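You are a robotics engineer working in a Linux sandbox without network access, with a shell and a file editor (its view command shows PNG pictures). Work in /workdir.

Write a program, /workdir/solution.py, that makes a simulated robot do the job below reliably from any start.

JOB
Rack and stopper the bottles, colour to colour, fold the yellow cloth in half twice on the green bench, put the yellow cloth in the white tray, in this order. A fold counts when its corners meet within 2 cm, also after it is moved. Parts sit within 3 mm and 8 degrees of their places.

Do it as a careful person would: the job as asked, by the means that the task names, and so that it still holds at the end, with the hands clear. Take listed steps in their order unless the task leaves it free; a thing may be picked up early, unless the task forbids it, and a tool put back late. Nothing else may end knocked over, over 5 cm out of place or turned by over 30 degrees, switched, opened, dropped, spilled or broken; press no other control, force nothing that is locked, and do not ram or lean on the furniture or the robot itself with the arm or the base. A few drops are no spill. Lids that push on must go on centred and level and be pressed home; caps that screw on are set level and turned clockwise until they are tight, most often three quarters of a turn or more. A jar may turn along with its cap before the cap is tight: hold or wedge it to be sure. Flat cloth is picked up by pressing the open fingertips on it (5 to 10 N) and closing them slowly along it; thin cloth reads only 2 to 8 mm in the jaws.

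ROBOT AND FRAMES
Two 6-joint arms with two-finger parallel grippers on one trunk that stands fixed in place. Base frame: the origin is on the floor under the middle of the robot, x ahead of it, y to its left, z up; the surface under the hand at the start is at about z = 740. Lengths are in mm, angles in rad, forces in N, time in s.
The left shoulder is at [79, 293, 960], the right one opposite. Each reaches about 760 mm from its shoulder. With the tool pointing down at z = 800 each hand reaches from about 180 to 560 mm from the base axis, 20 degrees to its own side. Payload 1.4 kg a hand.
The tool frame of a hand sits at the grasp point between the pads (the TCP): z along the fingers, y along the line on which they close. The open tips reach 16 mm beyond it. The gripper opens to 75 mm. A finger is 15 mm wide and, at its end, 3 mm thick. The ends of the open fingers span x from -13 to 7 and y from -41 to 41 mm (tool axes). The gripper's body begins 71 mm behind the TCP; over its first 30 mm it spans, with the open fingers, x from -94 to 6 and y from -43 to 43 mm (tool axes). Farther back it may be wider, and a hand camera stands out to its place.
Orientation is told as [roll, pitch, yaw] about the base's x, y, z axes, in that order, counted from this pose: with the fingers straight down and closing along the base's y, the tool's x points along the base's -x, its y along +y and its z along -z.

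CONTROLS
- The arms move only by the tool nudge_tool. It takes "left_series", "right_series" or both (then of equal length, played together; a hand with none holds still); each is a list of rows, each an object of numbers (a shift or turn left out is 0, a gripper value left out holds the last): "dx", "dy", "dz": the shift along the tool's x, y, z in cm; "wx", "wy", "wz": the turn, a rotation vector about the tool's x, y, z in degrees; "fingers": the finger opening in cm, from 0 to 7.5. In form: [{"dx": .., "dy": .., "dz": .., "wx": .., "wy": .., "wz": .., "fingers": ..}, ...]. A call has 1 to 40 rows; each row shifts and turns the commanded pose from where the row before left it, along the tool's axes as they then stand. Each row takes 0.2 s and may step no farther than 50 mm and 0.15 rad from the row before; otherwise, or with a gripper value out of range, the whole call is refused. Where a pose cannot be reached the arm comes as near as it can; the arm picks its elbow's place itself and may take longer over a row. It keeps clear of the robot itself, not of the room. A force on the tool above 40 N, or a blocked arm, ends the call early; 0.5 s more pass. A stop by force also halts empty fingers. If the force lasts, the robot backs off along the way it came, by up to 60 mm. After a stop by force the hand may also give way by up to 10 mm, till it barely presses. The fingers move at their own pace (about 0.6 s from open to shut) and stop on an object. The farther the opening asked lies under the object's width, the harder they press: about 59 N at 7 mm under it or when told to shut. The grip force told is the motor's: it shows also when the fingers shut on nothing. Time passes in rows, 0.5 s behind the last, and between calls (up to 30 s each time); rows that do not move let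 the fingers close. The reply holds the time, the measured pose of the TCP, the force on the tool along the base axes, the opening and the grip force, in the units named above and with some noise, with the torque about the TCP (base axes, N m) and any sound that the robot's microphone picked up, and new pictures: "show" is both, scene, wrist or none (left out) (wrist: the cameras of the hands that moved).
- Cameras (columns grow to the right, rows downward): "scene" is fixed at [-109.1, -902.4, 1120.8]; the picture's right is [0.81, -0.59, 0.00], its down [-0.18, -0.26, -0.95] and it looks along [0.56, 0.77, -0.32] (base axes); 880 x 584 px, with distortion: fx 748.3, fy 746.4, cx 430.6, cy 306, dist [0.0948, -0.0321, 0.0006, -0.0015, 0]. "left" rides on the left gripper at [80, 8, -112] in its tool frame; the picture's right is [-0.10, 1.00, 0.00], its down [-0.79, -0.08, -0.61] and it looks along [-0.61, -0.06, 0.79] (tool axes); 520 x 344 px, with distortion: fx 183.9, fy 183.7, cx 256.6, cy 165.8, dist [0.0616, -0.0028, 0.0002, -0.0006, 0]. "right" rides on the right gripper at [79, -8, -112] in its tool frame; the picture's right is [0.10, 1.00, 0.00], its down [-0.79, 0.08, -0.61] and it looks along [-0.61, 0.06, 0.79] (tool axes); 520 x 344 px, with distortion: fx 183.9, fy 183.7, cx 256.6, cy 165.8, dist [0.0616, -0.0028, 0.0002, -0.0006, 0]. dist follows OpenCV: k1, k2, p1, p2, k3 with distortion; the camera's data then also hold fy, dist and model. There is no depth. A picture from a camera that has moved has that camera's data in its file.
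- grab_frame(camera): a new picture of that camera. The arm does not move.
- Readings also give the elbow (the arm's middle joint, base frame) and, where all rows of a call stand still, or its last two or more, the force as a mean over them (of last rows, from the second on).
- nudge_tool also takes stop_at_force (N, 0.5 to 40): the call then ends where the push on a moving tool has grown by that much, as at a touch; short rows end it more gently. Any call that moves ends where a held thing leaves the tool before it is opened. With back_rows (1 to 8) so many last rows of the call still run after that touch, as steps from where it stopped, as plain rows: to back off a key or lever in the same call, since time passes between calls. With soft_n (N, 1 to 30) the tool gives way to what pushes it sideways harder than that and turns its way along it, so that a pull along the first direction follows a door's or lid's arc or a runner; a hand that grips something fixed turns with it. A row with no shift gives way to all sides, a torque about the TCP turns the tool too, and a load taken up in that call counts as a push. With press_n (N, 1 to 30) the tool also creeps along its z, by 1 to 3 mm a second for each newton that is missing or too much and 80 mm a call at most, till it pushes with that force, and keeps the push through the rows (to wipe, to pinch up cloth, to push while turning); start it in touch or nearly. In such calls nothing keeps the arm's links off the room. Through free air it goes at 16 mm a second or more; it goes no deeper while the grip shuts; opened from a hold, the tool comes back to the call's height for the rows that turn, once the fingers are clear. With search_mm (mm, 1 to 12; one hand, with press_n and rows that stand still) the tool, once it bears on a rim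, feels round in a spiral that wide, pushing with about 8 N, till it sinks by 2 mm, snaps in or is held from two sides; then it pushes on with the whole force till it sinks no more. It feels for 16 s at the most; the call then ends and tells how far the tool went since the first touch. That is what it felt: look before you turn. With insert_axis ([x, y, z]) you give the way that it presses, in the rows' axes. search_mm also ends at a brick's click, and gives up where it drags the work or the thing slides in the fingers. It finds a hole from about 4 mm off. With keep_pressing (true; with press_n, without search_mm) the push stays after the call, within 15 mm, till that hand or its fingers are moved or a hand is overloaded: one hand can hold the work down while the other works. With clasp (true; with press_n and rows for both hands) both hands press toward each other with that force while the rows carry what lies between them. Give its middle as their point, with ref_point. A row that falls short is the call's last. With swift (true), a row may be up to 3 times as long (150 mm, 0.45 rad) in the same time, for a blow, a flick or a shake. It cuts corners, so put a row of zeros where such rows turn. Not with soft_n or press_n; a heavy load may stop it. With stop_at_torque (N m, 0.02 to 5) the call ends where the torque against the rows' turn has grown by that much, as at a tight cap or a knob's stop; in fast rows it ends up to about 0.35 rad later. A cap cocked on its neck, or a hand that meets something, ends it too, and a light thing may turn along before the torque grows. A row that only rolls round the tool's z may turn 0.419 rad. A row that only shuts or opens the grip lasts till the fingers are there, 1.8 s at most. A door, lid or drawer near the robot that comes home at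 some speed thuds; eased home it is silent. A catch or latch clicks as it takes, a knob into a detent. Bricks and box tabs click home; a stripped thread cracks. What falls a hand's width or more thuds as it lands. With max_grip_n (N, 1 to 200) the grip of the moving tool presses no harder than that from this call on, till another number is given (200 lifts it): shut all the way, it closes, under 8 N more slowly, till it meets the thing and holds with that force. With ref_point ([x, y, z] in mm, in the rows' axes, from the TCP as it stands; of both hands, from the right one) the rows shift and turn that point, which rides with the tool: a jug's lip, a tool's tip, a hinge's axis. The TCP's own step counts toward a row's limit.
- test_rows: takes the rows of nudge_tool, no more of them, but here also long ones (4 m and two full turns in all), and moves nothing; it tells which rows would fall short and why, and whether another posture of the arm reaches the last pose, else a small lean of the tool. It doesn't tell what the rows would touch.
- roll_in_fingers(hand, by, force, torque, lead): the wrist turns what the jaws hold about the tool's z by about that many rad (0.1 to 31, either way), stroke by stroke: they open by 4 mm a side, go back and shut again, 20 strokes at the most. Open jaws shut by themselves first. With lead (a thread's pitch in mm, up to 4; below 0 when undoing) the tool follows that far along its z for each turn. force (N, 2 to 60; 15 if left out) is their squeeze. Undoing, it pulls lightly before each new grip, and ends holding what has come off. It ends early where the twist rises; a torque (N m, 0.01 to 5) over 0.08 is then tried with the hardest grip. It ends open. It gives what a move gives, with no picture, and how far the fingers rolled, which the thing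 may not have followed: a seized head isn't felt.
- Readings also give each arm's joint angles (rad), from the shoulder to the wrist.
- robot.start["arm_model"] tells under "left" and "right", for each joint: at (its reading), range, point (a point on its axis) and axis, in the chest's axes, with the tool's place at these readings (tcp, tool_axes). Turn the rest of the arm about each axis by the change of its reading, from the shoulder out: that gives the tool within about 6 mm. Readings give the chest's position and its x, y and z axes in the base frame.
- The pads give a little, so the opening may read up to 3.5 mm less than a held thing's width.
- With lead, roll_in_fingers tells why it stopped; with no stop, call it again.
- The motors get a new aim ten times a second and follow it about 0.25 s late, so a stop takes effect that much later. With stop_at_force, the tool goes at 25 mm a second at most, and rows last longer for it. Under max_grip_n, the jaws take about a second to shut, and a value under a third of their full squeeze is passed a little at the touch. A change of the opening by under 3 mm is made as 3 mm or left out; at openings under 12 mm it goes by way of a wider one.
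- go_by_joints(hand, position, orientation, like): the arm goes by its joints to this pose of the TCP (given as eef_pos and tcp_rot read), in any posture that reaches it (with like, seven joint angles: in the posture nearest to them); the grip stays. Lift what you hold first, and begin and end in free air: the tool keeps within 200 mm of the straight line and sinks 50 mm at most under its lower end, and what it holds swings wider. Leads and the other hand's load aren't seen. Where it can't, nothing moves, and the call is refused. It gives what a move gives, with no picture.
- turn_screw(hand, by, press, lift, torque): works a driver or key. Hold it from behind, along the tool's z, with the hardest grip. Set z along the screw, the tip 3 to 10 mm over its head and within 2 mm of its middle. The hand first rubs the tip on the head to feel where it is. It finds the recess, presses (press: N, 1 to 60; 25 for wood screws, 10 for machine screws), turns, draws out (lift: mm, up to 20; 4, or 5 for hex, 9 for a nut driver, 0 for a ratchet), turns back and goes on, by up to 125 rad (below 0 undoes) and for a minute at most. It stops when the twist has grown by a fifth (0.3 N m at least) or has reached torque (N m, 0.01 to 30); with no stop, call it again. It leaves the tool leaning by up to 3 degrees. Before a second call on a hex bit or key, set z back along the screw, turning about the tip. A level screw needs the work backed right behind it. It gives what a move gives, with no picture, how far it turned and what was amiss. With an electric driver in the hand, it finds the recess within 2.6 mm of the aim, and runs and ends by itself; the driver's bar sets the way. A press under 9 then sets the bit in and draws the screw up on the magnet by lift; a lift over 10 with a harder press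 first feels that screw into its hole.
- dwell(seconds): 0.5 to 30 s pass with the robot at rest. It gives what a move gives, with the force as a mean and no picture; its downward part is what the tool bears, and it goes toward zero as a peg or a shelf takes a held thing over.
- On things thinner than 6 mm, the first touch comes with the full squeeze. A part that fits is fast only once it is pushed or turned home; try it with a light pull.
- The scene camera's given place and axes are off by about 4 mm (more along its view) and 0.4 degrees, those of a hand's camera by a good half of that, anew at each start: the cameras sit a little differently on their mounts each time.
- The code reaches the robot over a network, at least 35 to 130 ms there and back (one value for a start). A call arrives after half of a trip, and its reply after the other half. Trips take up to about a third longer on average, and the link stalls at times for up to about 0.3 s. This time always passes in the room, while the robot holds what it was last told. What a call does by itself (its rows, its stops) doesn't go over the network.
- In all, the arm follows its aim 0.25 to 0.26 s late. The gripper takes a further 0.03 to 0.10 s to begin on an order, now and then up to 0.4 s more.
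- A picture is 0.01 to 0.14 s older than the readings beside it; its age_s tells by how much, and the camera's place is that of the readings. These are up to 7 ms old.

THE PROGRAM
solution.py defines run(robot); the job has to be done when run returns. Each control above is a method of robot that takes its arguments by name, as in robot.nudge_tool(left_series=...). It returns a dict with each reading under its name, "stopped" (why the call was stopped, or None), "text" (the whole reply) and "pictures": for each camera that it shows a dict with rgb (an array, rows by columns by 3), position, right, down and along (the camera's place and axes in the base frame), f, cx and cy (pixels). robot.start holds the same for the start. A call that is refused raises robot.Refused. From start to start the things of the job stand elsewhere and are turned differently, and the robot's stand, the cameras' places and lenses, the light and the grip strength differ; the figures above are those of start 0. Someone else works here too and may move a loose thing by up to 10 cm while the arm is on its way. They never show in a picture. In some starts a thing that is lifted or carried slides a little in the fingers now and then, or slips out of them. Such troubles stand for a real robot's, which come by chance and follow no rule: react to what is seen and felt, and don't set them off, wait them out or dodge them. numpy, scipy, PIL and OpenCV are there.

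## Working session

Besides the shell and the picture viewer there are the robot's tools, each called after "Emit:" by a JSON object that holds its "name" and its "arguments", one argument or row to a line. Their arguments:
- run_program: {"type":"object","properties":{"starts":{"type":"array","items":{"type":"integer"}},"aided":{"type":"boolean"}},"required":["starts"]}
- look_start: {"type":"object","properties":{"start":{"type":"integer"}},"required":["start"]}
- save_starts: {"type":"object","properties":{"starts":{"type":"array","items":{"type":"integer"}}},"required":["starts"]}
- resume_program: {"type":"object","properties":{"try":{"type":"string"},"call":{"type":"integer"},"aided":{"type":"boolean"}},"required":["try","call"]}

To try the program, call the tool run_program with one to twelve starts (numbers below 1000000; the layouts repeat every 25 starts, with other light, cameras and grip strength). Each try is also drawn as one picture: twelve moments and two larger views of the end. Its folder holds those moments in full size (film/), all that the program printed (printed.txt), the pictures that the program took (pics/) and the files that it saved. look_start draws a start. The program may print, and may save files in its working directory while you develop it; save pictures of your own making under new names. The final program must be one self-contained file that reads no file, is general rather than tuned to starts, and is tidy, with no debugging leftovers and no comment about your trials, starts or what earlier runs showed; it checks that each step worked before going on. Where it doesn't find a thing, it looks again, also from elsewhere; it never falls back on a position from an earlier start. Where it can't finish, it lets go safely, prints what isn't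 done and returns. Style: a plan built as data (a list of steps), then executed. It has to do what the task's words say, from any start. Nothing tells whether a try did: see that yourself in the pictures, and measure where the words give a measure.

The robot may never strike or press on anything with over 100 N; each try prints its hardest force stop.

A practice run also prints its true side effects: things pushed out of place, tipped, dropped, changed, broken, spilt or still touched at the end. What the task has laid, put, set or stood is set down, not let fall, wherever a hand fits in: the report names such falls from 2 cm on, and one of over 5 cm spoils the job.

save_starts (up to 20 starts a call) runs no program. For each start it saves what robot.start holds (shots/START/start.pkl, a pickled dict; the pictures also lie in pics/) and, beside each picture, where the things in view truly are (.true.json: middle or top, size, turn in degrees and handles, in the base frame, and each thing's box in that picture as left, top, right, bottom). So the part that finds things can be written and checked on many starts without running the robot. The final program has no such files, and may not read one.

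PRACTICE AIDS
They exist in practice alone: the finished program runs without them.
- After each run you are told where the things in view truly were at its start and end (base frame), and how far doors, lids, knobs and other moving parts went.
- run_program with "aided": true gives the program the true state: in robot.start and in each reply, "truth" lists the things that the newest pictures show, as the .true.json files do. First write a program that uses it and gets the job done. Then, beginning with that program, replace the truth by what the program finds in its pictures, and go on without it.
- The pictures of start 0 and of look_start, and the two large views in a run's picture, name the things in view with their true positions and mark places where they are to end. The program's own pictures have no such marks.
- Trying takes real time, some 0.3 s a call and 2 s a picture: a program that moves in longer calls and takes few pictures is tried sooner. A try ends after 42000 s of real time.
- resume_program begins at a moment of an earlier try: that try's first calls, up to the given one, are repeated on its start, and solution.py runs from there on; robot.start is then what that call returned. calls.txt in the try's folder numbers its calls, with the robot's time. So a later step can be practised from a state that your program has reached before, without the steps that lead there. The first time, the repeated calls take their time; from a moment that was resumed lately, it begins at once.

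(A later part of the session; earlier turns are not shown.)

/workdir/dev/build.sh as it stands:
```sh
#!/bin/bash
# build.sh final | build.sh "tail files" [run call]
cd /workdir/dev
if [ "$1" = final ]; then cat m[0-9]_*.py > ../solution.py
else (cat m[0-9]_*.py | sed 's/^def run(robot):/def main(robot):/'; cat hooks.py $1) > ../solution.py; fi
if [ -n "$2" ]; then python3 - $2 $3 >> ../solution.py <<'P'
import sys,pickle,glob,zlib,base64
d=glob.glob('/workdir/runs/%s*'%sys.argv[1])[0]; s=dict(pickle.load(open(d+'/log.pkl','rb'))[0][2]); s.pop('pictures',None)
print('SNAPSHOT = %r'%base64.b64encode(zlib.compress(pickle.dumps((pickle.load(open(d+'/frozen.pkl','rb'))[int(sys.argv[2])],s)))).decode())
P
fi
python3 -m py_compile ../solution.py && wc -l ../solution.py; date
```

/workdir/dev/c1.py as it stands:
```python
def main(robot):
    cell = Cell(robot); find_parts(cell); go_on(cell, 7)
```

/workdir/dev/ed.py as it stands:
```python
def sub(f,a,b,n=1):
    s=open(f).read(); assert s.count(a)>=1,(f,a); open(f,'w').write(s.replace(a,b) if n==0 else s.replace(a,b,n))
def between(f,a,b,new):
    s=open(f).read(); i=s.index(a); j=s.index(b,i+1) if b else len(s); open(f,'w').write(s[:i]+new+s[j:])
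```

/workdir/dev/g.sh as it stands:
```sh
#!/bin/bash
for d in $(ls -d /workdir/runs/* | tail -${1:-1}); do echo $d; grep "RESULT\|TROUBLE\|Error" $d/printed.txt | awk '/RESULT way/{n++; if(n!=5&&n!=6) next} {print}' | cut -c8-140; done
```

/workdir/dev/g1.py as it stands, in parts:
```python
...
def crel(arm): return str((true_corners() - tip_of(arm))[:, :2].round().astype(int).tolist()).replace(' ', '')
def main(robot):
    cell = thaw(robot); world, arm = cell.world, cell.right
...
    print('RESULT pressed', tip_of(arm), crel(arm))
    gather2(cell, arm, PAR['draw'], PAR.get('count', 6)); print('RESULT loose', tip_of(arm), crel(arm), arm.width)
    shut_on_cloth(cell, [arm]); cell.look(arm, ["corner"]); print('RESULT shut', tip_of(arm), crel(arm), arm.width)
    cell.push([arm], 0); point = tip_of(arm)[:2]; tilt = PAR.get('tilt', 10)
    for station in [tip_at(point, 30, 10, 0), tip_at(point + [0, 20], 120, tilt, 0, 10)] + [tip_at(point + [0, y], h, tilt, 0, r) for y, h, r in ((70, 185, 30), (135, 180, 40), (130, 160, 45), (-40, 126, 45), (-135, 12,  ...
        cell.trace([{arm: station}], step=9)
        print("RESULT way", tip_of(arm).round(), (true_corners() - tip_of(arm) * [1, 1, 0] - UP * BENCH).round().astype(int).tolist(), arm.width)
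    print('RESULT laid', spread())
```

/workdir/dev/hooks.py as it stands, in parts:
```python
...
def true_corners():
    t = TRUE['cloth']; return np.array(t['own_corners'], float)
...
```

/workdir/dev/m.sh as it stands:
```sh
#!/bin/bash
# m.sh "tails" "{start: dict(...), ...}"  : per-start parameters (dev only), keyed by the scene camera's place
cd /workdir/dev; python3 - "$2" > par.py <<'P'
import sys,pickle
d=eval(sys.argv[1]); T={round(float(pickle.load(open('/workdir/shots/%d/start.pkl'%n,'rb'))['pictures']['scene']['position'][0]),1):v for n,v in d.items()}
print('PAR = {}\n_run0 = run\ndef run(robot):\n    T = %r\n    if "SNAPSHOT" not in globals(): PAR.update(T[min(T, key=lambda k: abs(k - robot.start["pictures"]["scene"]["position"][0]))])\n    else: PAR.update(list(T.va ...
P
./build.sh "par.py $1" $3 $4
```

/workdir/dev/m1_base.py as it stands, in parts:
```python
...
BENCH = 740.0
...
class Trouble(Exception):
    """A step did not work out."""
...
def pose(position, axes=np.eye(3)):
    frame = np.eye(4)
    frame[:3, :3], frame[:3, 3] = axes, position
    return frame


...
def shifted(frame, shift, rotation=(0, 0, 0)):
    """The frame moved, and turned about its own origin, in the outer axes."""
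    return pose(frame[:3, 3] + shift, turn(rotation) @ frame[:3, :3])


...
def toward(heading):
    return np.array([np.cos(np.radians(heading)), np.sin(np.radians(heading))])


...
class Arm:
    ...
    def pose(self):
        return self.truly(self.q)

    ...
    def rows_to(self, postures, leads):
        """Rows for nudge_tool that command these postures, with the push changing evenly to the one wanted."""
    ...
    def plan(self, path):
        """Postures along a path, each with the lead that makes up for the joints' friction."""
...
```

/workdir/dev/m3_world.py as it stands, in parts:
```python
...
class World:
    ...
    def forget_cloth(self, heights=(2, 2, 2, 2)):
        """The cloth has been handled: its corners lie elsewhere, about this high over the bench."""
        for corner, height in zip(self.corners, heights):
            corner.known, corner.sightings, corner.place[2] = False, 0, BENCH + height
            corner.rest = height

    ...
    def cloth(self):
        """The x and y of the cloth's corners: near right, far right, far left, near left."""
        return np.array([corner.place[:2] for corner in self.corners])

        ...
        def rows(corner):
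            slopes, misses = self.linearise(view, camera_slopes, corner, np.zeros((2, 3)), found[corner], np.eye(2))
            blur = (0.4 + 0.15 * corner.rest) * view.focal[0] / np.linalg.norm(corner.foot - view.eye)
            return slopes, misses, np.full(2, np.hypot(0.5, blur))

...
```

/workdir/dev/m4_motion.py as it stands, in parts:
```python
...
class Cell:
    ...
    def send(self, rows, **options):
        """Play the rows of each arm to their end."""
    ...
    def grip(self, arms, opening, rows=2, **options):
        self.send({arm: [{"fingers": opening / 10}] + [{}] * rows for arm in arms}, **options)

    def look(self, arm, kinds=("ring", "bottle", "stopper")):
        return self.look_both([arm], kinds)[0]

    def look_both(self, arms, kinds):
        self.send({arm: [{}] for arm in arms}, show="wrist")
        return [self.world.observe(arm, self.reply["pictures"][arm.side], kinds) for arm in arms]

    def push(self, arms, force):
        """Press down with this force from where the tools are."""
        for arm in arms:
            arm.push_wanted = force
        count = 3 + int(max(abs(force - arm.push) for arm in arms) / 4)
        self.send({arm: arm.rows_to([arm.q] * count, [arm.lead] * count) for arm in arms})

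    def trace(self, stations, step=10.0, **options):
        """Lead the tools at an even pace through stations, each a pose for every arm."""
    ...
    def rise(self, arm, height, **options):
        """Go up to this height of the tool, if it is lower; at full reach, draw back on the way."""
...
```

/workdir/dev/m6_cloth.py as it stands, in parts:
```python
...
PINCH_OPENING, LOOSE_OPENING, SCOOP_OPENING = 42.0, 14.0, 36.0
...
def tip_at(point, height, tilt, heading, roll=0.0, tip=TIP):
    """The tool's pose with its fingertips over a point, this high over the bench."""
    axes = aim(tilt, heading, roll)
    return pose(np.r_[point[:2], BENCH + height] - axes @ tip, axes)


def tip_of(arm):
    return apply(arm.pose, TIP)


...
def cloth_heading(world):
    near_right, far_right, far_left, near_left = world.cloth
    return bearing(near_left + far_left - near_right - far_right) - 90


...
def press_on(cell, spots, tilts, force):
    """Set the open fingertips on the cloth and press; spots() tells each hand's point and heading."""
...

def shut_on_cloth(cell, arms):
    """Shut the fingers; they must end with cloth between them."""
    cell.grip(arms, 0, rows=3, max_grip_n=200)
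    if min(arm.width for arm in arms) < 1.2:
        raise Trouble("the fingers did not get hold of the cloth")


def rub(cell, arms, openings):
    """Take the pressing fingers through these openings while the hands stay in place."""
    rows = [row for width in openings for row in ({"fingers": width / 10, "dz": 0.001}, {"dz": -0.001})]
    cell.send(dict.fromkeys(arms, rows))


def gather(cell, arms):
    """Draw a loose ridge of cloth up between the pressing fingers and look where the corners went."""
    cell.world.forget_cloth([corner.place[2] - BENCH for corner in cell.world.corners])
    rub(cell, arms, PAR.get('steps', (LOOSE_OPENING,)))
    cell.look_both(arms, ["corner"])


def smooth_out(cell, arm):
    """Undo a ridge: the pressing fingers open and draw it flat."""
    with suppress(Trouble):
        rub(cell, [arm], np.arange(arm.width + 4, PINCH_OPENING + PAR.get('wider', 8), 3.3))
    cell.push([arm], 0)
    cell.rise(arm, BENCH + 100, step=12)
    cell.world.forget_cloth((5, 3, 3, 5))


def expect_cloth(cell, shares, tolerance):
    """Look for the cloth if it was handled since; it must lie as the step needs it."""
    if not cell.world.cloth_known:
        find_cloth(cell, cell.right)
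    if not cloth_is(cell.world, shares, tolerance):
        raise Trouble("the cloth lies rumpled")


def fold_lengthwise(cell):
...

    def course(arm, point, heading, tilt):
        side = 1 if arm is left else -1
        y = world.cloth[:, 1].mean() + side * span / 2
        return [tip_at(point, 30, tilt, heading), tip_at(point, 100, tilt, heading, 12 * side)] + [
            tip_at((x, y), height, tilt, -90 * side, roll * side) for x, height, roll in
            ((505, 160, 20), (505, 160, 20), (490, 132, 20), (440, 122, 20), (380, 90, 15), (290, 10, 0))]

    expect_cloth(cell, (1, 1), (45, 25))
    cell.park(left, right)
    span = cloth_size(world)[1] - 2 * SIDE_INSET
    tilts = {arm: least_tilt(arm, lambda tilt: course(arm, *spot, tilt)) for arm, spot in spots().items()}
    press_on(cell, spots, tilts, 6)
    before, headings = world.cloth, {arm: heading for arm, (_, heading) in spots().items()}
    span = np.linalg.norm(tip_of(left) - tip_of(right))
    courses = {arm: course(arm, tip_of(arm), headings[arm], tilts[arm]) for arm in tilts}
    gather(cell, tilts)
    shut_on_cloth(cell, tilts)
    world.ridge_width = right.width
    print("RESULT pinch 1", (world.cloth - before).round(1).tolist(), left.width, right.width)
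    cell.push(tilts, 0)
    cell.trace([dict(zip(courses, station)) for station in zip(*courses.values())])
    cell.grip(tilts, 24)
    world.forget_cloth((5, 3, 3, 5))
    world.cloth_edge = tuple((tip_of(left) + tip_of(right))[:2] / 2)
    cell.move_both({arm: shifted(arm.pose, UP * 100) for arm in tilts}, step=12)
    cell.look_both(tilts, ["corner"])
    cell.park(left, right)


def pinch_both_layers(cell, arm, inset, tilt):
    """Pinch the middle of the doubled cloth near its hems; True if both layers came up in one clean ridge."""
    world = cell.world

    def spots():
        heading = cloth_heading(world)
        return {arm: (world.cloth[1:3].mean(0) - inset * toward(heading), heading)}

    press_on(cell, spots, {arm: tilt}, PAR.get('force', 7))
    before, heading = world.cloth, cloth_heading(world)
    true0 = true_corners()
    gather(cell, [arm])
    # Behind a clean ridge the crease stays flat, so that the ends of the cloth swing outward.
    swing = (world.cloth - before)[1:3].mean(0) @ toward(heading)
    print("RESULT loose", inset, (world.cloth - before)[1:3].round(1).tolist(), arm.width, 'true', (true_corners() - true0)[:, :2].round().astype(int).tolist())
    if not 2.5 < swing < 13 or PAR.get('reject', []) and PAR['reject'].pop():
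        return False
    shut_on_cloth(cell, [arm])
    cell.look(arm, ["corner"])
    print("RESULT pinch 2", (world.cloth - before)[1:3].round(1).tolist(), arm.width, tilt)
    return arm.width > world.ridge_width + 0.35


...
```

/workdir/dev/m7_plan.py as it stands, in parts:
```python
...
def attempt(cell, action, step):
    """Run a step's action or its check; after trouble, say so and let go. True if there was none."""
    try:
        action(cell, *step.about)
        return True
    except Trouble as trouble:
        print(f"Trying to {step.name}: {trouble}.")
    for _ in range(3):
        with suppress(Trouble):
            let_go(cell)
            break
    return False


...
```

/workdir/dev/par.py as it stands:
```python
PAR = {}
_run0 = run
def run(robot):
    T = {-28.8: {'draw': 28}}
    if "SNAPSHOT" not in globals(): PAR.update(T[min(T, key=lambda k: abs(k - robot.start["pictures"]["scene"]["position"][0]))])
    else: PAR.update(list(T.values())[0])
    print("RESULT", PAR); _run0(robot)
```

```bash
cd /workdir/dev && ./g.sh 3
```

```text
/workdir/runs/043_start8
{'draw': 10}
pressed [ 386.3 -115.4  742.6] [[37,-165],[40,-167],[45,171],[43,172]]
loose [ 383.5 -113.3  743. ] [[40,-150],[44,-151],[48,153],[45,153]] 12.2
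shut [ 382.9 -112.1  743.1] [[41,-150],[44,-151],[49,149],[47,149]] 2.9
way [384.  19. 903.] [[46, 26, 9], [46, 19, 10], [71, 24, 30], [48, 26, 11]] 2.9
way [ 384. -152.  866.] [[36, 81, 1], [36, 67, 1], [58, 63, 3], [39, 82, 2]] 2.9
laid at [423 -90 742] rel [[-4,-2,-1],[-1,-15,-1],[22,-12,-1]] FAR 28
/workdir/runs/044_start8
{'draw': 0}
pressed [ 386.3 -115.4  742.6] [[37,-165],[40,-167],[45,171],[43,172]]
loose [ 386.4 -114.8  742.8] [[39,-149],[42,-150],[46,156],[43,157]] 12.4
shut [ 386.3 -114.1  742.8] [[38,-149],[41,-150],[45,150],[43,151]] 4.3
way [387.  17. 902.] [[36, 29, 2], [44, 22, 8], [58, 20, 17], [40, 28, 2]] 4.0
way [ 386. -154.  865.] [[38, 90, 1], [52, 73, 1], [58, 71, 1], [44, 90, 2]] 4.0
laid at [433 -90 742] rel [[-10,-2,0],[6,-16,-1],[18,-13,-1]] FAR 30
/workdir/runs/045_start5
{'draw': 12}
pressed [370.5  39.2 744. ] [[57,-163],[60,-166],[54,173],[51,174]]
loose [368.8  39.8 744.8] [[56,-150],[59,-152],[52,158],[50,159]] 13.6
shut [368.   40.6 745. ] [[56,-149],[58,-151],[53,153],[50,155]] 4.4
way [371. 170. 900.] [[39, 37, 1], [34, 13, 1], [59, 26, 10], [49, 36, 1]] 4.4
way [368.  -0. 867.] [[45, 82, 1], [54, 62, 1], [65, 68, 3], [56, 80, 1]] 4.4
laid at [421  70 741] rel [[-11,1,0],[1,-15,0],[11,-11,3]] FAR 25
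```

```bash
cd /workdir/dev && python3 - <<'P'
from ed import *
sub('g1.py',"    print('RESULT pressed'","""    if 'inset' in PAR:
        globals()['PINCH_OPENING'] = PAR.get('open', 42)
        cell.push([arm], 0); cell.rise(arm, BENCH + 100, step=12)
        press_on(cell, lambda: {arm: (world.cloth[1:3].mean(0) - PAR['inset'] * toward(cloth_heading(world)), cloth_heading(world) + PAR.get('yaw', 0))}, {arm: PAR.get('tilt0', 10)}, PAR.get('force', 7))
    print('RESULT pressed'""")
P
./m.sh g1.py "{8: dict(draw=28)}" 042_start8 60
```

```text
1885 ../solution.py
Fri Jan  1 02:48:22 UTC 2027
```

Emit:
{"name": "resume_program", "arguments": {
  "try": "042_start8",
  "call": 60,
  "aided": true
}}

```text
start 8: the program ran to its end; ended at 142 s after 12 calls; force stops 0; side effects: bottle cloth is still touched; picture: runs/046_start8/film.png
truly, at the start (base frame, mm): bottle rack middle [440.0, 210.0, 753.0], turned -90.0 degrees; red density bottle middle [632.0, 119.0, 783.0], turned -90.0 degrees; red stopper middle [562.0, 191.0, 765.0], turned -90.0 degrees; blue density bottle middle [631.0, 263.0, 783.0], turned -90.0 degrees; blue stopper middle [562.0, 119.0, 765.0], turned -90.0 degrees; black density bottle middle [632.0, 191.0, 783.0], turned -90.0 degrees; black stopper middle [561.0, 263.0, 765.0], turned -90.0 degrees; yellow cloth middle [514.0, -110.0, 741.0], its own corners [[367.0, -276.0, 741.0], [664.0, -279.0, 742.0], [662.0, 60.0, 741.0], [364.0, 56.0, 746.0]], 100% lying open; green bench top [520.0, -110.0, 740.0], turned -90.0 degrees; cloth tray top [510.0, -440.0, 744.0], turned -90.0 degrees
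truly, at the end (base frame, mm): bottle rack middle [440.0, 210.0, 753.0], turned -90.0 degrees; red density bottle middle [632.0, 119.0, 783.0], turned -90.0 degrees; red stopper middle [562.0, 191.0, 765.0], turned -90.0 degrees; blue density bottle middle [631.0, 263.0, 783.0], turned -90.0 degrees; blue stopper middle [562.0, 119.0, 765.0], turned -90.0 degrees; black density bottle middle [632.0, 191.0, 783.0], turned -90.0 degrees; black stopper middle [561.0, 263.0, 765.0], turned -90.0 degrees; yellow cloth middle [359.0, -170.0, 746.0], its own corners [[433.0, -100.0, 743.0], [441.0, -108.0, 741.0], [447.0, -104.0, 743.0], [443.0, -103.0, 742.0]], 26% lying open; green bench top [520.0, -110.0, 740.0], turned -90.0 degrees; cloth tray top [510.0, -440.0, 744.0], turned -90.0 degrees; white tray middle [510.0, -440.0, 752.0], turned -90.0 degrees; density bottle leaflet middle [800.0, -125.0, 873.0], turned -88.0 degrees
```

```bash
cd /workdir/dev && ./m.sh g1.py "{8: dict(draw=0,inset=31,count=1)}" 042_start8 60
```

```text
1885 ../solution.py
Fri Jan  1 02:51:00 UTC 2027
```

Emit:
{"name": "resume_program", "arguments": {
  "try": "042_start8",
  "call": 60,
  "aided": true
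}}

```text
start 8: the program ran to its end; ended at 160 s after 25 calls; force stops 0; side effects: bottle cloth is still touched; picture: runs/047_start8/film.png
truly, at the start (base frame, mm): bottle rack middle [440.0, 210.0, 753.0], turned -90.0 degrees; red density bottle middle [632.0, 119.0, 783.0], turned -90.0 degrees; red stopper middle [562.0, 191.0, 765.0], turned -90.0 degrees; blue density bottle middle [631.0, 263.0, 783.0], turned -90.0 degrees; blue stopper middle [562.0, 119.0, 765.0], turned -90.0 degrees; black density bottle middle [632.0, 191.0, 783.0], turned -90.0 degrees; black stopper middle [561.0, 263.0, 765.0], turned -90.0 degrees; yellow cloth middle [514.0, -110.0, 741.0], its own corners [[367.0, -276.0, 741.0], [664.0, -279.0, 742.0], [662.0, 60.0, 741.0], [364.0, 56.0, 746.0]], 100% lying open; green bench top [520.0, -110.0, 740.0], turned -90.0 degrees; cloth tray top [510.0, -440.0, 744.0], turned -90.0 degrees
truly, at the end (base frame, mm): bottle rack middle [440.0, 210.0, 753.0], turned -90.0 degrees; red density bottle middle [632.0, 119.0, 783.0], turned -90.0 degrees; red stopper middle [562.0, 191.0, 765.0], turned -90.0 degrees; blue density bottle middle [631.0, 263.0, 783.0], turned -90.0 degrees; blue stopper middle [562.0, 119.0, 765.0], turned -90.0 degrees; black density bottle middle [632.0, 191.0, 783.0], turned -90.0 degrees; black stopper middle [561.0, 263.0, 765.0], turned -90.0 degrees; yellow cloth middle [376.0, -174.0, 745.0], its own corners [[449.0, -105.0, 743.0], [454.0, -112.0, 741.0], [466.0, -111.0, 742.0], [465.0, -110.0, 741.0]], 26% lying open; green bench top [520.0, -110.0, 740.0], turned -90.0 degrees; cloth tray top [510.0, -440.0, 744.0], turned -90.0 degrees; white tray middle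 [510.0, -440.0, 752.0], turned -90.0 degrees; density bottle leaflet middle [800.0, -125.0, 873.0], turned -88.0 degrees
```

```bash
cd /workdir/dev && ./g.sh 2
```

```text
/workdir/runs/046_start8
{'draw': 28}
pressed [ 386.3 -115.4  742.6] [[37,-165],[40,-167],[45,171],[43,172]]
loose [ 372.6 -112.2  743.1] [[56,-145],[59,-145],[65,148],[62,149]] 12.4
shut [ 371.4 -111.4  743.1] [[58,-144],[61,-145],[68,142],[65,143]] 5.0
way [372.  20. 902.] [[57, 6, 9], [61, -4, 13], [70, 6, 24], [63, 2, 13]] 4.6
way [ 371. -151.  866.] [[64, 55, 1], [70, 45, 1], [75, 46, 4], [72, 50, 1]] 4.6
laid at [ 443 -103  742] rel [[-10,3,1],[-2,-5,-1],[4,-1,1]] FAR 15
/workdir/runs/047_start8
{'draw': 0, 'inset': 31, 'count': 1}
pressed [ 398.7 -113.5  742.6] [[24,-166],[27,-168],[32,170],[30,171]]
loose [ 398.8 -113.3  742.6] [[35,-149],[38,-150],[51,147],[48,148]] 12.8
shut [ 398.6 -113.2  742.7] [[35,-148],[39,-148],[52,144],[49,145]] 4.3
way [400.  17. 902.] [[49, 5, 10], [49, -9, 12], [69, 14, 31], [60, 4, 21]] 3.0
way [ 398. -154.  864.] [[53, 66, 1], [57, 60, 1], [67, 54, 6], [66, 57, 2]] 3.0
laid at [ 465 -110  741] rel [[-16,5,2],[-11,-2,0],[1,-1,1]] FAR 18
```

```bash
cd /workdir/dev
./m.sh g1.py "{7: dict(draw=26)}" 041_start7 62
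```

```text
1885 ../solution.py
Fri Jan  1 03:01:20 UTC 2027
```

Emit:
{"name": "resume_program", "arguments": {
  "try": "041_start7",
  "call": 62,
  "aided": true
}}

```text
start 7: the program ran to its end; ended at 141 s after 12 calls; force stops 0; side effects: bottle cloth is still touched; picture: runs/048_start7/film.png
truly, at the start (base frame, mm): bottle rack middle [440.0, 360.0, 753.0], turned -90.0 degrees; red density bottle middle [622.0, 281.0, 783.0], turned -92.0 degrees; red stopper middle [554.0, 355.0, 765.0], turned -92.0 degrees; blue density bottle middle [626.0, 425.0, 783.0], turned -92.0 degrees; blue stopper middle [552.0, 284.0, 765.0], turned -92.0 degrees; black density bottle middle [624.0, 353.0, 783.0], turned -92.0 degrees; black stopper middle [556.0, 427.0, 765.0], turned -92.0 degrees; yellow cloth middle [514.0, 40.0, 741.0], its own corners [[367.0, -126.0, 741.0], [664.0, -129.0, 742.0], [662.0, 210.0, 741.0], [364.0, 206.0, 746.0]], 100% lying open; green bench top [520.0, 40.0, 740.0], turned -90.0 degrees; cloth tray top [510.0, -290.0, 744.0], turned -90.0 degrees; white tray middle [510.0, -290.0, 752.0], turned -90.0 degrees
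truly, at the end (base frame, mm): bottle rack middle [440.0, 360.0, 753.0], turned -90.0 degrees; red density bottle middle [622.0, 281.0, 783.0], turned -92.0 degrees; red stopper middle [554.0, 355.0, 765.0], turned -92.0 degrees; blue density bottle middle [626.0, 425.0, 783.0], turned -92.0 degrees; blue stopper middle [552.0, 284.0, 765.0], turned -92.0 degrees; black density bottle middle [624.0, 353.0, 783.0], turned -92.0 degrees; black stopper middle [556.0, 427.0, 765.0], turned -92.0 degrees; yellow cloth middle [345.0, -24.0, 747.0], its own corners [[412.0, 57.0, 742.0], [417.0, 51.0, 741.0], [421.0, 54.0, 743.0], [403.0, 62.0, 743.0]], 25% lying open; green bench top [520.0, 40.0, 740.0], turned -90.0 degrees; cloth tray top [510.0, -290.0, 744.0], turned -90.0 degrees; white tray middle [510.0, -290.0, 752.0], turned -90.0 degrees; bottle tray middle [594.0, 354.0, 748.0], turned -92.0 degrees; density bottle leaflet middle [801.0, 39.0, 873.0], turned -90.0 degrees
```

```bash
cd /workdir/dev && ./m.sh g1.py "{12: dict(draw=26)}" 042_start12 80
```

```text
1885 ../solution.py
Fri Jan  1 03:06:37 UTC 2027
```

Emit:
{"name": "resume_program", "arguments": {
  "try": "042_start12",
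  "call": 80,
  "aided": true
}}

```text
start 12: the program ran to its end; ended at 169 s after 12 calls; force stops 0; side effects: bottle cloth is still touched; picture: runs/049_start12/film.png
truly, at the start (base frame, mm): bottle rack middle [440.0, 260.0, 753.0], turned -90.0 degrees; red density bottle middle [644.0, 195.0, 783.0], turned -89.0 degrees; red stopper middle [573.0, 266.0, 765.0], turned -89.0 degrees; blue density bottle middle [642.0, 339.0, 783.0], turned -89.0 degrees; blue stopper middle [574.0, 194.0, 765.0], turned -89.0 degrees; black density bottle middle [643.0, 267.0, 783.0], turned -89.0 degrees; black stopper middle [572.0, 338.0, 765.0], turned -89.0 degrees; yellow cloth middle [514.0, -60.0, 741.0], its own corners [[367.0, -226.0, 741.0], [664.0, -229.0, 742.0], [662.0, 110.0, 741.0], [364.0, 106.0, 746.0]], 100% lying open; green bench top [520.0, -60.0, 740.0], turned -90.0 degrees; cloth tray top [510.0, -390.0, 744.0], turned -90.0 degrees
truly, at the end (base frame, mm): bottle rack middle [440.0, 260.0, 753.0], turned -90.0 degrees; red density bottle middle [644.0, 195.0, 783.0], turned -89.0 degrees; red stopper middle [573.0, 266.0, 765.0], turned -89.0 degrees; blue density bottle middle [642.0, 339.0, 783.0], turned -89.0 degrees; blue stopper middle [574.0, 194.0, 765.0], turned -89.0 degrees; black density bottle middle [643.0, 267.0, 783.0], turned -89.0 degrees; black stopper middle [572.0, 338.0, 765.0], turned -89.0 degrees; yellow cloth middle [372.0, -115.0, 746.0], its own corners [[465.0, -70.0, 742.0], [468.0, -73.0, 741.0], [475.0, -74.0, 741.0], [461.0, -62.0, 743.0]], 27% lying open; green bench top [520.0, -60.0, 740.0], turned -90.0 degrees; cloth tray top [510.0, -390.0, 744.0], turned -90.0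 degrees; white tray middle [510.0, -390.0, 752.0], turned -90.0 degrees; density bottle leaflet middle [791.0, -77.0, 873.0], turned -89.0 degrees
```

```bash
cd /workdir/dev && ./m.sh g1.py "{4: dict(draw=26)}" 040_start4 67
```

```text
1885 ../solution.py
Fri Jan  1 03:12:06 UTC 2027
```

Emit:
{"name": "resume_program", "arguments": {
  "try": "040_start4",
  "call": 67,
  "aided": true
}}

```text
start 4: the program ran to its end; ended at 151 s after 12 calls; force stops 0; side effects: bottle cloth is still touched; picture: runs/050_start4/film.png
truly, at the start (base frame, mm): bottle rack middle [440.0, 260.0, 753.0], turned -90.0 degrees; red density bottle middle [624.0, 176.0, 783.0], turned -89.0 degrees; red stopper middle [553.0, 247.0, 765.0], turned -89.0 degrees; blue density bottle middle [622.0, 320.0, 783.0], turned -89.0 degrees; blue stopper middle [554.0, 175.0, 765.0], turned -89.0 degrees; black density bottle middle [623.0, 248.0, 783.0], turned -89.0 degrees; black stopper middle [552.0, 319.0, 765.0], turned -89.0 degrees; yellow cloth middle [514.0, -60.0, 741.0], its own corners [[367.0, -226.0, 741.0], [664.0, -229.0, 742.0], [662.0, 110.0, 741.0], [364.0, 106.0, 746.0]], 100% lying open; green bench top [520.0, -60.0, 740.0], turned -90.0 degrees; cloth tray top [510.0, -390.0, 744.0], turned -90.0 degrees
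truly, at the end (base frame, mm): bottle rack middle [440.0, 260.0, 753.0], turned -90.0 degrees; red density bottle middle [624.0, 176.0, 783.0], turned -89.0 degrees; red stopper middle [553.0, 247.0, 765.0], turned -89.0 degrees; blue density bottle middle [622.0, 320.0, 783.0], turned -89.0 degrees; blue stopper middle [554.0, 175.0, 765.0], turned -89.0 degrees; black density bottle middle [623.0, 248.0, 783.0], turned -89.0 degrees; black stopper middle [552.0, 319.0, 765.0], turned -89.0 degrees; yellow cloth middle [360.0, -118.0, 746.0], its own corners [[455.0, -63.0, 743.0], [455.0, -70.0, 741.0], [445.0, -56.0, 744.0], [440.0, -53.0, 743.0]], 27% lying open; green bench top [520.0, -60.0, 740.0], turned -90.0 degrees; cloth tray top [510.0, -390.0, 744.0], turned -90.0 degrees; white tray middle [510.0, -390.0, 752.0], turned -90.0 degrees; density bottle leaflet middle [788.0, -33.0, 873.0], turned -89.0 degrees
```

```bash
cd /workdir/dev && ./m.sh g1.py "{5: dict(draw=28)}" 042_start5 60
```

```text
1885 ../solution.py
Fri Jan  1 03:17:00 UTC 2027
```

Emit:
{"name": "resume_program", "arguments": {
  "try": "042_start5",
  "call": 60,
  "aided": true
}}

```text
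start 5: the program ran to its end; ended at 142 s after 12 calls; force stops 0; side effects: bottle cloth is still touched; picture: runs/051_start5/film.png
truly, at the start (base frame, mm): bottle rack middle [440.0, 360.0, 753.0], turned -90.0 degrees; red density bottle middle [620.0, 288.0, 783.0], turned -90.0 degrees; red stopper middle [550.0, 360.0, 765.0], turned -90.0 degrees; blue density bottle middle [620.0, 432.0, 783.0], turned -90.0 degrees; blue stopper middle [550.0, 288.0, 765.0], turned -90.0 degrees; black density bottle middle [620.0, 360.0, 783.0], turned -90.0 degrees; black stopper middle [550.0, 432.0, 765.0], turned -90.0 degrees; yellow cloth middle [514.0, 40.0, 741.0], its own corners [[367.0, -126.0, 741.0], [664.0, -129.0, 742.0], [662.0, 210.0, 741.0], [364.0, 206.0, 746.0]], 100% lying open; green bench top [520.0, 40.0, 740.0], turned -90.0 degrees; cloth tray top [510.0, -290.0, 744.0], turned -90.0 degrees; white tray middle [510.0, -290.0, 752.0], turned -90.0 degrees
truly, at the end (base frame, mm): bottle rack middle [440.0, 360.0, 753.0], turned -90.0 degrees; red density bottle middle [620.0, 288.0, 783.0], turned -90.0 degrees; red stopper middle [550.0, 360.0, 765.0], turned -90.0 degrees; blue density bottle middle [620.0, 432.0, 783.0], turned -90.0 degrees; blue stopper middle [550.0, 288.0, 765.0], turned -90.0 degrees; black density bottle middle [620.0, 360.0, 783.0], turned -90.0 degrees; black stopper middle [550.0, 432.0, 765.0], turned -90.0 degrees; yellow cloth middle [344.0, -19.0, 747.0], its own corners [[397.0, 71.0, 741.0], [415.0, 52.0, 741.0], [423.0, 58.0, 741.0], [403.0, 71.0, 742.0]], 27% lying open; green bench top [520.0, 40.0, 740.0], turned -90.0 degrees; cloth tray top [510.0, -290.0, 744.0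], turned -90.0 degrees; white tray middle [510.0, -290.0, 752.0], turned -90.0 degrees; density bottle leaflet middle [784.0, -31.0, 873.0], turned -89.0 degrees; bottle tray middle [590.0, 360.0, 748.0], turned -90.0 degrees
```

```bash
cd /workdir/dev && ./g.sh 4
```

```text
/workdir/runs/048_start7
{'draw': 26}
pressed [384.2  41.1 742.2] [[41,-163],[45,-167],[40,172],[36,173]]
loose [371.2  43.1 743.2] [[52,-154],[56,-154],[49,154],[46,156]] 13.0
shut [369.5  43.2 743.1] [[52,-147],[56,-147],[50,148],[47,150]] 2.6
way [371. 173. 901.] [[35, 27, 5], [46, 20, 10], [61, 50, 28], [29, 26, 5]] 2.6
way [373.   5. 867.] [[37, 62, 1], [43, 55, 1], [57, 49, 2], [29, 66, 1]] 2.6
laid at [403  62 743] rel [[9,-5,-1],[14,-11,-2],[18,-8,0]] FAR 20
/workdir/runs/049_start12
{'draw': 26}
pressed [386.6 -64.4 742.6] [[31,-165],[40,-169],[41,170],[31,171]]
loose [374.7 -63.8 743.2] [[50,-148],[59,-150],[69,143],[59,147]] 12.8
shut [372.8 -63.3 743.3] [[52,-147],[61,-146],[73,136],[64,140]] 5.5
way [372.  66. 897.] [[74, 0, 14], [76, -6, 15], [81, -4, 27], [66, 4, 12]] 4.6
way [ 375. -104.  865.] [[83, 44, 2], [85, 40, 1], [88, 35, 5], [77, 51, 1]] 4.6
laid at [461 -62 743] rel [[4,-8,-1],[7,-11,-2],[14,-12,-2]] FAR 19
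/workdir/runs/050_start4
{'draw': 26}
pressed [387.1 -59.8 742.3] [[37,-166],[40,-169],[40,170],[37,171]]
loose [374.9 -58.4 743.6] [[55,-150],[59,-152],[62,145],[58,148]] 13.6
shut [373.8 -58.9 743.6] [[57,-144],[61,-145],[64,141],[60,144]] 4.3
way [376.  70. 899.] [[72, -5, 16], [64, -8, 11], [69, 37, 30], [50, 20, 7]] 2.5
way [ 374. -101.  865.] [[80, 40, 1], [79, 34, 1], [72, 50, 3], [68, 53, 1]] 2.5
laid at [440 -53 743] rel [[15,-10,0],[15,-17,-2],[5,-3,1]] FAR 23
/workdir/runs/051_start5
{'draw': 28}
pressed [370.5  39.2 744. ] [[57,-163],[60,-166],[54,173],[51,174]]
loose [357.   40.2 745. ] [[67,-145],[70,-147],[63,154],[61,155]] 12.4
shut [354.4  41.7 745. ] [[69,-144],[71,-146],[65,149],[63,151]] 4.2
way [359. 171. 900.] [[38, 37, 1], [34, 7, 1], [61, 23, 11], [45, 38, 1]] 4.2
way [358.   2. 870.] [[42, 89, 1], [56, 63, 1], [63, 69, 1], [47, 89, 2]] 4.2
laid at [403  71 742] rel [[-6,0,-1],[12,-19,-1],[20,-13,-1]] FAR 29
```

```bash
cd /workdir/dev && python3 - <<'P'
from ed import *
sub('g1.py',"shut_on_cloth(cell, [arm]); cell.look(arm, [\"corner\"]); print('RESULT shut', tip_of(arm), crel(arm), arm.width)","cell.grip([arm], PAR.get('shut', 0), rows=3, max_grip_n=PAR.get('cap', 200)); cell.look(arm, [\"corner\"]); print('RESULT shut', tip_of(arm), crel(arm), arm.width, cell.reply['right_finger_force'])")
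sub('g1.py',"astype(int).tolist(), arm.width)\n    print('RESULT laid'","astype(int).tolist(), arm.width, cell.reply['right_finger_force'])\n    print('RESULT laid'")
P
grep "RESULT way" ../runs/050_start4/printed.txt | cut -c1-140; ./m.sh g1.py "{4: dict(draw=26,shut=3)}" 040_start4 67
```

```text
RESULT way [375. -59. 770.] [[58, -140, 1], [62, -140, 4], [63, 139, 2], [59, 142, 1]] 2.8
RESULT way [374. -41. 857.] [[74, -62, 1], [77, -62, 2], [67, 66, 3], [64, 64, 1]] 2.8
RESULT way [373.   9. 923.] [[78, -5, 44], [76, -18, 45], [71, 30, 50], [56, 13, 33]] 2.8
RESULT way [373.  74. 916.] [[77, -6, 35], [71, -10, 32], [73, 42, 48], [55, 21, 25]] 2.5
RESULT way [376.  70. 899.] [[72, -5, 16], [64, -8, 11], [69, 37, 30], [50, 20, 7]] 2.5
RESULT way [ 374. -101.  865.] [[80, 40, 1], [79, 34, 1], [72, 50, 3], [68, 53, 1]] 2.5
RESULT way [ 372. -191.  754.] [[83, 128, 3], [83, 121, 1], [73, 135, 4], [68, 138, 3]] 2.5
1885 ../solution.py
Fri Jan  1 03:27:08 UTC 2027
```

Emit:
{"name": "resume_program", "arguments": {
  "try": "040_start4",
  "call": 67,
  "aided": true
}}

```text
start 4: the program ran to its end; ended at 146 s after 12 calls; force stops 0; side effects: bottle cloth is still touched; picture: runs/052_start4/film.png
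truly, at the start (base frame, mm): bottle rack middle [440.0, 260.0, 753.0], turned -90.0 degrees; red density bottle middle [624.0, 176.0, 783.0], turned -89.0 degrees; red stopper middle [553.0, 247.0, 765.0], turned -89.0 degrees; blue density bottle middle [622.0, 320.0, 783.0], turned -89.0 degrees; blue stopper middle [554.0, 175.0, 765.0], turned -89.0 degrees; black density bottle middle [623.0, 248.0, 783.0], turned -89.0 degrees; black stopper middle [552.0, 319.0, 765.0], turned -89.0 degrees; yellow cloth middle [514.0, -60.0, 741.0], its own corners [[367.0, -226.0, 741.0], [664.0, -229.0, 742.0], [662.0, 110.0, 741.0], [364.0, 106.0, 746.0]], 100% lying open; green bench top [520.0, -60.0, 740.0], turned -90.0 degrees; cloth tray top [510.0, -390.0, 744.0], turned -90.0 degrees
truly, at the end (base frame, mm): bottle rack middle [440.0, 260.0, 753.0], turned -90.0 degrees; red density bottle middle [624.0, 176.0, 783.0], turned -89.0 degrees; red stopper middle [553.0, 247.0, 765.0], turned -89.0 degrees; blue density bottle middle [622.0, 320.0, 783.0], turned -89.0 degrees; blue stopper middle [554.0, 175.0, 765.0], turned -89.0 degrees; black density bottle middle [623.0, 248.0, 783.0], turned -89.0 degrees; black stopper middle [552.0, 319.0, 765.0], turned -89.0 degrees; yellow cloth middle [361.0, -112.0, 749.0], its own corners [[454.0, -57.0, 743.0], [450.0, -58.0, 741.0], [458.0, -59.0, 744.0], [370.0, -31.0, 758.0]], 25% lying open; green bench top [520.0, -60.0, 740.0], turned -90.0 degrees; cloth tray top [510.0, -390.0, 744.0], turned -90.0 degrees; white tray middle [510.0, -390.0, 752.0], turned -90.0 degrees; density bottle leaflet middle [788.0, -33.0, 873.0], turned -89.0 degrees
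```

```bash
cd /workdir/dev && ./m.sh g1.py "{7: dict(draw=26,shut=3)}" 041_start7 62
```

```text
1885 ../solution.py
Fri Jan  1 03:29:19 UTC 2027
```

Emit:
{"name": "resume_program", "arguments": {
  "try": "041_start7",
  "call": 62,
  "aided": true
}}

```text
start 7: the program ran to its end; ended at 120 s after 3 calls; force stops 0; side effects: bottle cloth is still touched; picture: runs/053_start7/film.png
truly, at the start (base frame, mm): bottle rack middle [440.0, 360.0, 753.0], turned -90.0 degrees; red density bottle middle [622.0, 281.0, 783.0], turned -92.0 degrees; red stopper middle [554.0, 355.0, 765.0], turned -92.0 degrees; blue density bottle middle [626.0, 425.0, 783.0], turned -92.0 degrees; blue stopper middle [552.0, 284.0, 765.0], turned -92.0 degrees; black density bottle middle [624.0, 353.0, 783.0], turned -92.0 degrees; black stopper middle [556.0, 427.0, 765.0], turned -92.0 degrees; yellow cloth middle [514.0, 40.0, 741.0], its own corners [[367.0, -126.0, 741.0], [664.0, -129.0, 742.0], [662.0, 210.0, 741.0], [364.0, 206.0, 746.0]], 100% lying open; green bench top [520.0, 40.0, 740.0], turned -90.0 degrees; cloth tray top [510.0, -290.0, 744.0], turned -90.0 degrees; white tray middle [510.0, -290.0, 752.0], turned -90.0 degrees
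truly, at the end (base frame, mm): bottle rack middle [440.0, 360.0, 753.0], turned -90.0 degrees; red density bottle middle [622.0, 281.0, 783.0], turned -92.0 degrees; red stopper middle [554.0, 355.0, 765.0], turned -92.0 degrees; blue density bottle middle [626.0, 425.0, 783.0], turned -92.0 degrees; blue stopper middle [552.0, 284.0, 765.0], turned -92.0 degrees; black density bottle middle [624.0, 353.0, 783.0], turned -92.0 degrees; black stopper middle [556.0, 427.0, 765.0], turned -92.0 degrees; yellow cloth middle [347.0, 43.0, 744.0], its own corners [[421.0, -104.0, 741.0], [425.0, -104.0, 744.0], [417.0, 192.0, 742.0], [415.0, 194.0, 741.0]], 45% lying open; green bench top [520.0, 40.0, 740.0], turned -90.0 degrees; cloth tray top [510.0, -290.0, 744.0], turned -90.0 degrees; white tray middle [510.0, -290.0, 752.0], turned -90.0 degrees; bottle tray middle [594.0, 354.0, 748.0], turned -92.0 degrees; density bottle leaflet middle [801.0, 39.0, 873.0], turned -90.0 degrees
```

```bash
cd /workdir/dev && ./g.sh 2
```

```text
/workdir/runs/052_start4
{'draw': 26, 'shut': 3}
pressed [387.1 -59.8 742.3] [[37,-166],[40,-169],[40,170],[37,171]]
loose [374.9 -58.4 743.6] [[55,-150],[59,-152],[62,145],[58,148]] 13.6
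shut [374.1 -58.7 743.6] [[57,-144],[61,-145],[64,141],[60,144]] 4.3 5.8
way [376.  71. 899.] [[64, 5, 11], [63, -1, 9], [63, 22, 24], [-11, 51, 3]] 3.4 2.5
way [374. -99. 866.] [[70, 67, 2], [65, 67, 1], [68, 62, 6], [-14, 109, 3]] 3.4 2.6
laid at [370 -31 758] rel [[84,-26,-15],[80,-27,-17],[88,-28,-14]] FAR 93
/workdir/runs/053_start7
{'draw': 26, 'shut': 3}
pressed [384.2  41.1 742.2] [[41,-163],[45,-167],[40,172],[36,173]]
loose [371.2  43.1 743.2] [[52,-153],[56,-154],[49,154],[46,156]] 13.0
 stopped in row 4 (right hand): the held thing left the tool; the commanded pose is now the measured one
l.grip([arm], PAR.get('shut', 0), rows=3, max_grip_n=PAR.get('cap', 200)); cell.look(arm, ["corner"]); print('RESULT shut', tip_of(ar
```

```bash
cd /workdir/dev
cat > t_q.py <<'P'
import glob,re,pickle,sys,numpy as np
TIP=np.array([5,0,16.]); rows=[]
for r in sys.argv[1:]:
  for d in sorted(glob.glob('/workdir/runs/%s*'%r), key=lambda d:int(d.split('start')[1])):
    L=open(d+'/printed.txt').read().split('\n'); on=False; o=[]; C=None; last=''
    def f(C): return 'R%2.0f,%2.0f L%2.0f,%2.0f'%(C[1,0]-C[0,0],C[1,1]-C[0,1],C[2,0]-C[3,0],C[2,1]-C[3,1])
    for l in L:
        if l.startswith('#'): last=l
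        if l.startswith('   CLOTH'):
            C=np.array(eval(re.search(r'\[\[.*?\]\]',l)[0]),float)
            if on and 'trace' in last: o.append(f(C)+' z%.0f'%(C[:,2].mean()-740))
        if l.startswith('RESULT pinch 1'): on=True; o.append('p '+f(C).replace('R2','').replace('L2','')+' w'+'/'.join(l.split()[-2:]))
        if l.startswith('RESULT half'): break
    rows.append((-(C[1,1]-C[0,1]+C[2,1]-C[3,1])/2,d.split('/')[-1].replace('_start','/').ljust(7)+' | '.join(o)+' | '+f(C)))
for s,t in sorted(rows): print('%4.1f'%s,t)
P
python3 t_q.py 040 041 042
```

```text
-1.0 041/3  p 63, 0 62, 0 w2.0/1.9 | R11, 0 L 3, 2 z2 | R 7,-1 L 3, 2 z2 | R 7, 0 L 2, 2
-0.0 040/3  p 61,-3 62,-1 w2.0/1.9 | R 5,-2 L 5, 0 z2 | R 5,-1 L 3, 0 z2 | R 5,-1 L 3, 1
-0.0 040/5  p 63, 0 62, 2 w2.0/2.0 | R12,-2 L 7, 1 z2 | R 7,-1 L 1, 1 z3 | R 6,-1 L 2, 1
 0.5 041/5  p 63, 0 63, 1 w2.9/2.4 | R11,-2 L 6, 1 z2 | R 5,-1 L 2, 0 z3 | R 5,-1 L 2, 0
 1.0 040/10 p 63, 0 63, 1 w2.2/2.1 | R12,-3 L 7, 0 z2 | R 7,-3 L 2, 1 z2 | R 6,-3 L 2, 1
 1.0 040/11 p 62, 0 62, 1 w2.4/2.0 | R 5,-3 L 5,-1 z2 | R 4,-1 L 3, 0 z3 | R 4,-2 L 3, 0
 1.0 040/6  p 63, 1 63, 2 w2.2/2.2 | R11,-3 L 7, 1 z2 | R 7,-2 L 3, 1 z2 | R 7,-3 L 3, 1
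 1.0 040/7  p 63, 0 63, 1 w2.2/2.7 | R13,-2 L 5, 1 z2 | R 5,-2 L 3, 0 z2 | R 5,-2 L 3, 0
 1.0 040/8  p 63,-2 63, 0 w1.9/1.9 | R 4,-2 L 7,-2 z2 | R 4,-2 L 2,-1 z2 | R 4,-2 L 3, 0
 1.0 040/9  p 61,-4 62,-2 w2.4/2.1 | R 5,-3 L 5, 0 z2 | R 5,-3 L 2, 0 z3 | R 5,-2 L 2, 0
 1.0 041/10 p 62, 0 63, 2 w2.2/2.1 | R 6,-2 L 9,-2 z2 | R 6,-2 L 2, 0 z2 | R 6,-2 L 2, 0
 1.0 041/6  p 62, 0 63, 2 w2.2/2.5 | R10,-2 L 6, 1 z2 | R 7,-2 L 3, 0 z2 | R 6,-2 L 4, 0
 1.0 041/9  p 62,-4 63,-3 w2.5/2.2 | R10,-3 L 6, 1 z2 | R 5,-2 L 2, 1 z2 | R 6,-3 L 2, 1
 1.0 042/14 p 63, 5 63, 7 w2.2/2.4 | R10,-1 L 3, 1 z2 | R 9,-1 L 4, 0 z2 | R 8,-2 L 4, 0
 1.0 042/8  p 62, 0 62, 2 w1.9/2.1 | R 5,-3 L 7,-1 z2 | R 3,-2 L 3,-1 z2 | R 4,-2 L 2, 0
 1.5 041/12 p 62, 1 62, 3 w2.2/2.2 | R 5,-2 L 6,-1 z2 | R 4,-3 L 3, 0 z2 | R 4,-3 L 2, 0
 1.5 042/10 p 62, 1 62, 3 w2.2/1.9 | R 7,-3 L 9,-2 z2 | R 7,-2 L 3,-2 z2 | R 7,-2 L 3,-1
 1.5 042/13 p 62,-1 62, 0 w2.1/2.0 | R 9,-3 L 6, 0 z2 | R 8,-2 L 3,-1 z2 | R 8,-2 L 3,-1
 1.5 042/3  p 62,-3 62,-1 w2.0/2.0 | R 4,-2 L 6, 0 z2 | R 4,-2 L 2,-1 z2 | R 4,-2 L 2,-1
 1.5 042/4  p 62,-1 63, 1 w4.0/2.2 | R 4,-3 L 6, 0 z2 | R 4,-3 L 3, 0 z2 | R 4,-3 L 3, 0
 1.5 042/6  p 61,-2 63, 0 w2.2/2.2 | R 9,-2 L 7, 0 z2 | R 7,-3 L 3, 0 z2 | R 7,-3 L 3, 0
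 1.5 042/9  p 63,-1 63, 0 w2.3/2.0 | R10,-3 L 5, 1 z2 | R 5,-3 L 1, 0 z2 | R 5,-3 L 1, 0
 2.0 040/4  p 62,-1 63, 1 w2.2/2.2 | R 2,-4 L 7,-2 z2 | R 3,-3 L 3,-1 z2 | R 4,-3 L 3,-1
 2.0 042/11 p 60,-2 63, 0 w2.4/2.0 | R 3,-3 L 7,-2 z2 | R 3,-2 L 3,-2 z2 | R 3,-2 L 3,-2
 2.0 042/5  p 64, 0 61, 0 w2.4/2.2 | R 4,-3 L 5, 0 z2 | R 3,-3 L 2,-1 z2 | R 3,-3 L 3,-1
 2.0 042/7  p 62, 2 63, 3 w2.2/2.1 | R11,-3 L 6, 0 z2 | R 6,-2 L 4,-1 z2 | R 6,-3 L 4,-1
 2.5 040/12 p 62,-3 62,-1 w2.2/2.0 | R 5,-3 L 9,-2 z2 | R 3,-3 L 6,-2 z2 | R 4,-3 L 6,-2
 2.5 041/4  p 63, 2 64, 3 w3.4/2.5 | R 3,-3 L 5,-1 z2 | R 3,-3 L 5,-2 z2 | R 3,-3 L 4,-2
 2.5 041/7  p 62, 1 63, 3 w2.2/2.1 | R 3,-4 L 6, 0 z2 | R 4,-4 L 4,-1 z2 | R 4,-4 L 4,-1
 2.5 042/12 p 62, 1 63, 3 w2.2/2.4 | R10,-3 L11, 0 z2 | R10,-3 L11,-1 z1 | R 9,-4 L10,-1
```

```bash
cd /workdir/dev && python3 - <<'P'
from ed import *
f='m6_cloth.py'
between(f,'def shut_on_cloth(','def rub(','''def shut_on_cloth(cell, arms):
    """Shut the fingers; they must end with cloth between them."""
    for _ in range(3):
        with suppress(Trouble):
            cell.grip(arms, 0, rows=3, max_grip_n=200)
            break
    if not all(1.2 < arm.width < 9 for arm in arms):
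        raise Trouble("the fingers did not get hold of the cloth")


def close_along(cell, paths, openings):
    """Lead the tools along paths while the fingers go through these openings, one to a pose."""
    rows = {}
    for arm, path in paths.items():
        postures, leads = arm.plan(path)
        rows[arm], arm.lead = arm.rows_to(postures, leads), leads[-1]
        for row, opening in zip(rows[arm], openings):
            row["fingers"] = opening / 10
    with suppress(Trouble):
        cell.send(rows, max_grip_n=200)


''')
between(f,'def gather(','def smooth_out(','''def gather(cell, arms, shift=(0, 0), steps=1):
    """Draw a loose ridge of cloth up between the pressing fingers and look where the corners went."""
    cell.world.forget_cloth([corner.place[2] - BENCH for corner in cell.world.corners])
    shares = np.arange(1, steps + 1) / steps
    close_along(cell, {arm: [shifted(arm.pose, np.r_[shift, 0] * share) for share in shares] for arm in arms},
                PINCH_OPENING + shares * (LOOSE_OPENING - PINCH_OPENING))
    cell.look_both(arms, ["corner"])


''')
sub(f,"    gather(cell, [arm])\n","    tip0 = tip_of(arm)\n    gather(cell, [arm], -PAR.get('draw', 24) * toward(heading), PAR.get('count', 6))\n    print('RESULT drew', tip_of(arm) - tip0)\n")
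sub(f,"if not 2.5 < swing < 13 or PAR","if PAR")
sub(f,"return arm.width > world.ridge_width + 0.35","return True")
sub(f,"    gather(cell, tilts)\n","    gather(cell, tilts, steps=PAR.get('steps1', 1))\n")
between(f,"        y = world.cloth[:, 1].mean() + side * span / 2\n","    expect_cloth(cell, (1, 1)","""        y = world.cloth[:, 1].mean() + side * (span + PAR.get('span', 0)) / 2
        return [tip_at(point, 30, tilt, heading), tip_at(point, 100, tilt, heading, 12 * side)] + [
            tip_at((x, y + PAR.get('drift', 0) * (400 - x) / 200), height, tilt, -90 * side, roll * side) for x, height, roll in
            PAR.get('lay1', ((505, 160, 20), (505, 160, 20), (490, 132, 20), (440, 122, 20), (380, 90, 15), (290, 10, 0)))]

""")
sub(f,"""    cell.trace([dict(zip(courses, station)) for station in zip(*courses.values())])
""","""    for station in zip(*courses.values()):
        cell.trace([dict(zip(courses, station))])
        print("RESULT 1way", tip_of(right).round(), tip_of(left).round(), (true_corners() - [tip_of(right)[0], before[:, 1].mean(), BENCH]).round().astype(int).tolist())
""")
P
./m.sh c1.py "dict(zip(range(3,15), 2*[dict(), dict(span=9), dict(span=-7), dict(drift=16), dict(drift=-16), dict(lay1=((520,160,25),(520,140,35),(430,120,35),(370,88,25),(290,10,5)))]))"
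```

```text
1885 ../solution.py
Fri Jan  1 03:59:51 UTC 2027
```

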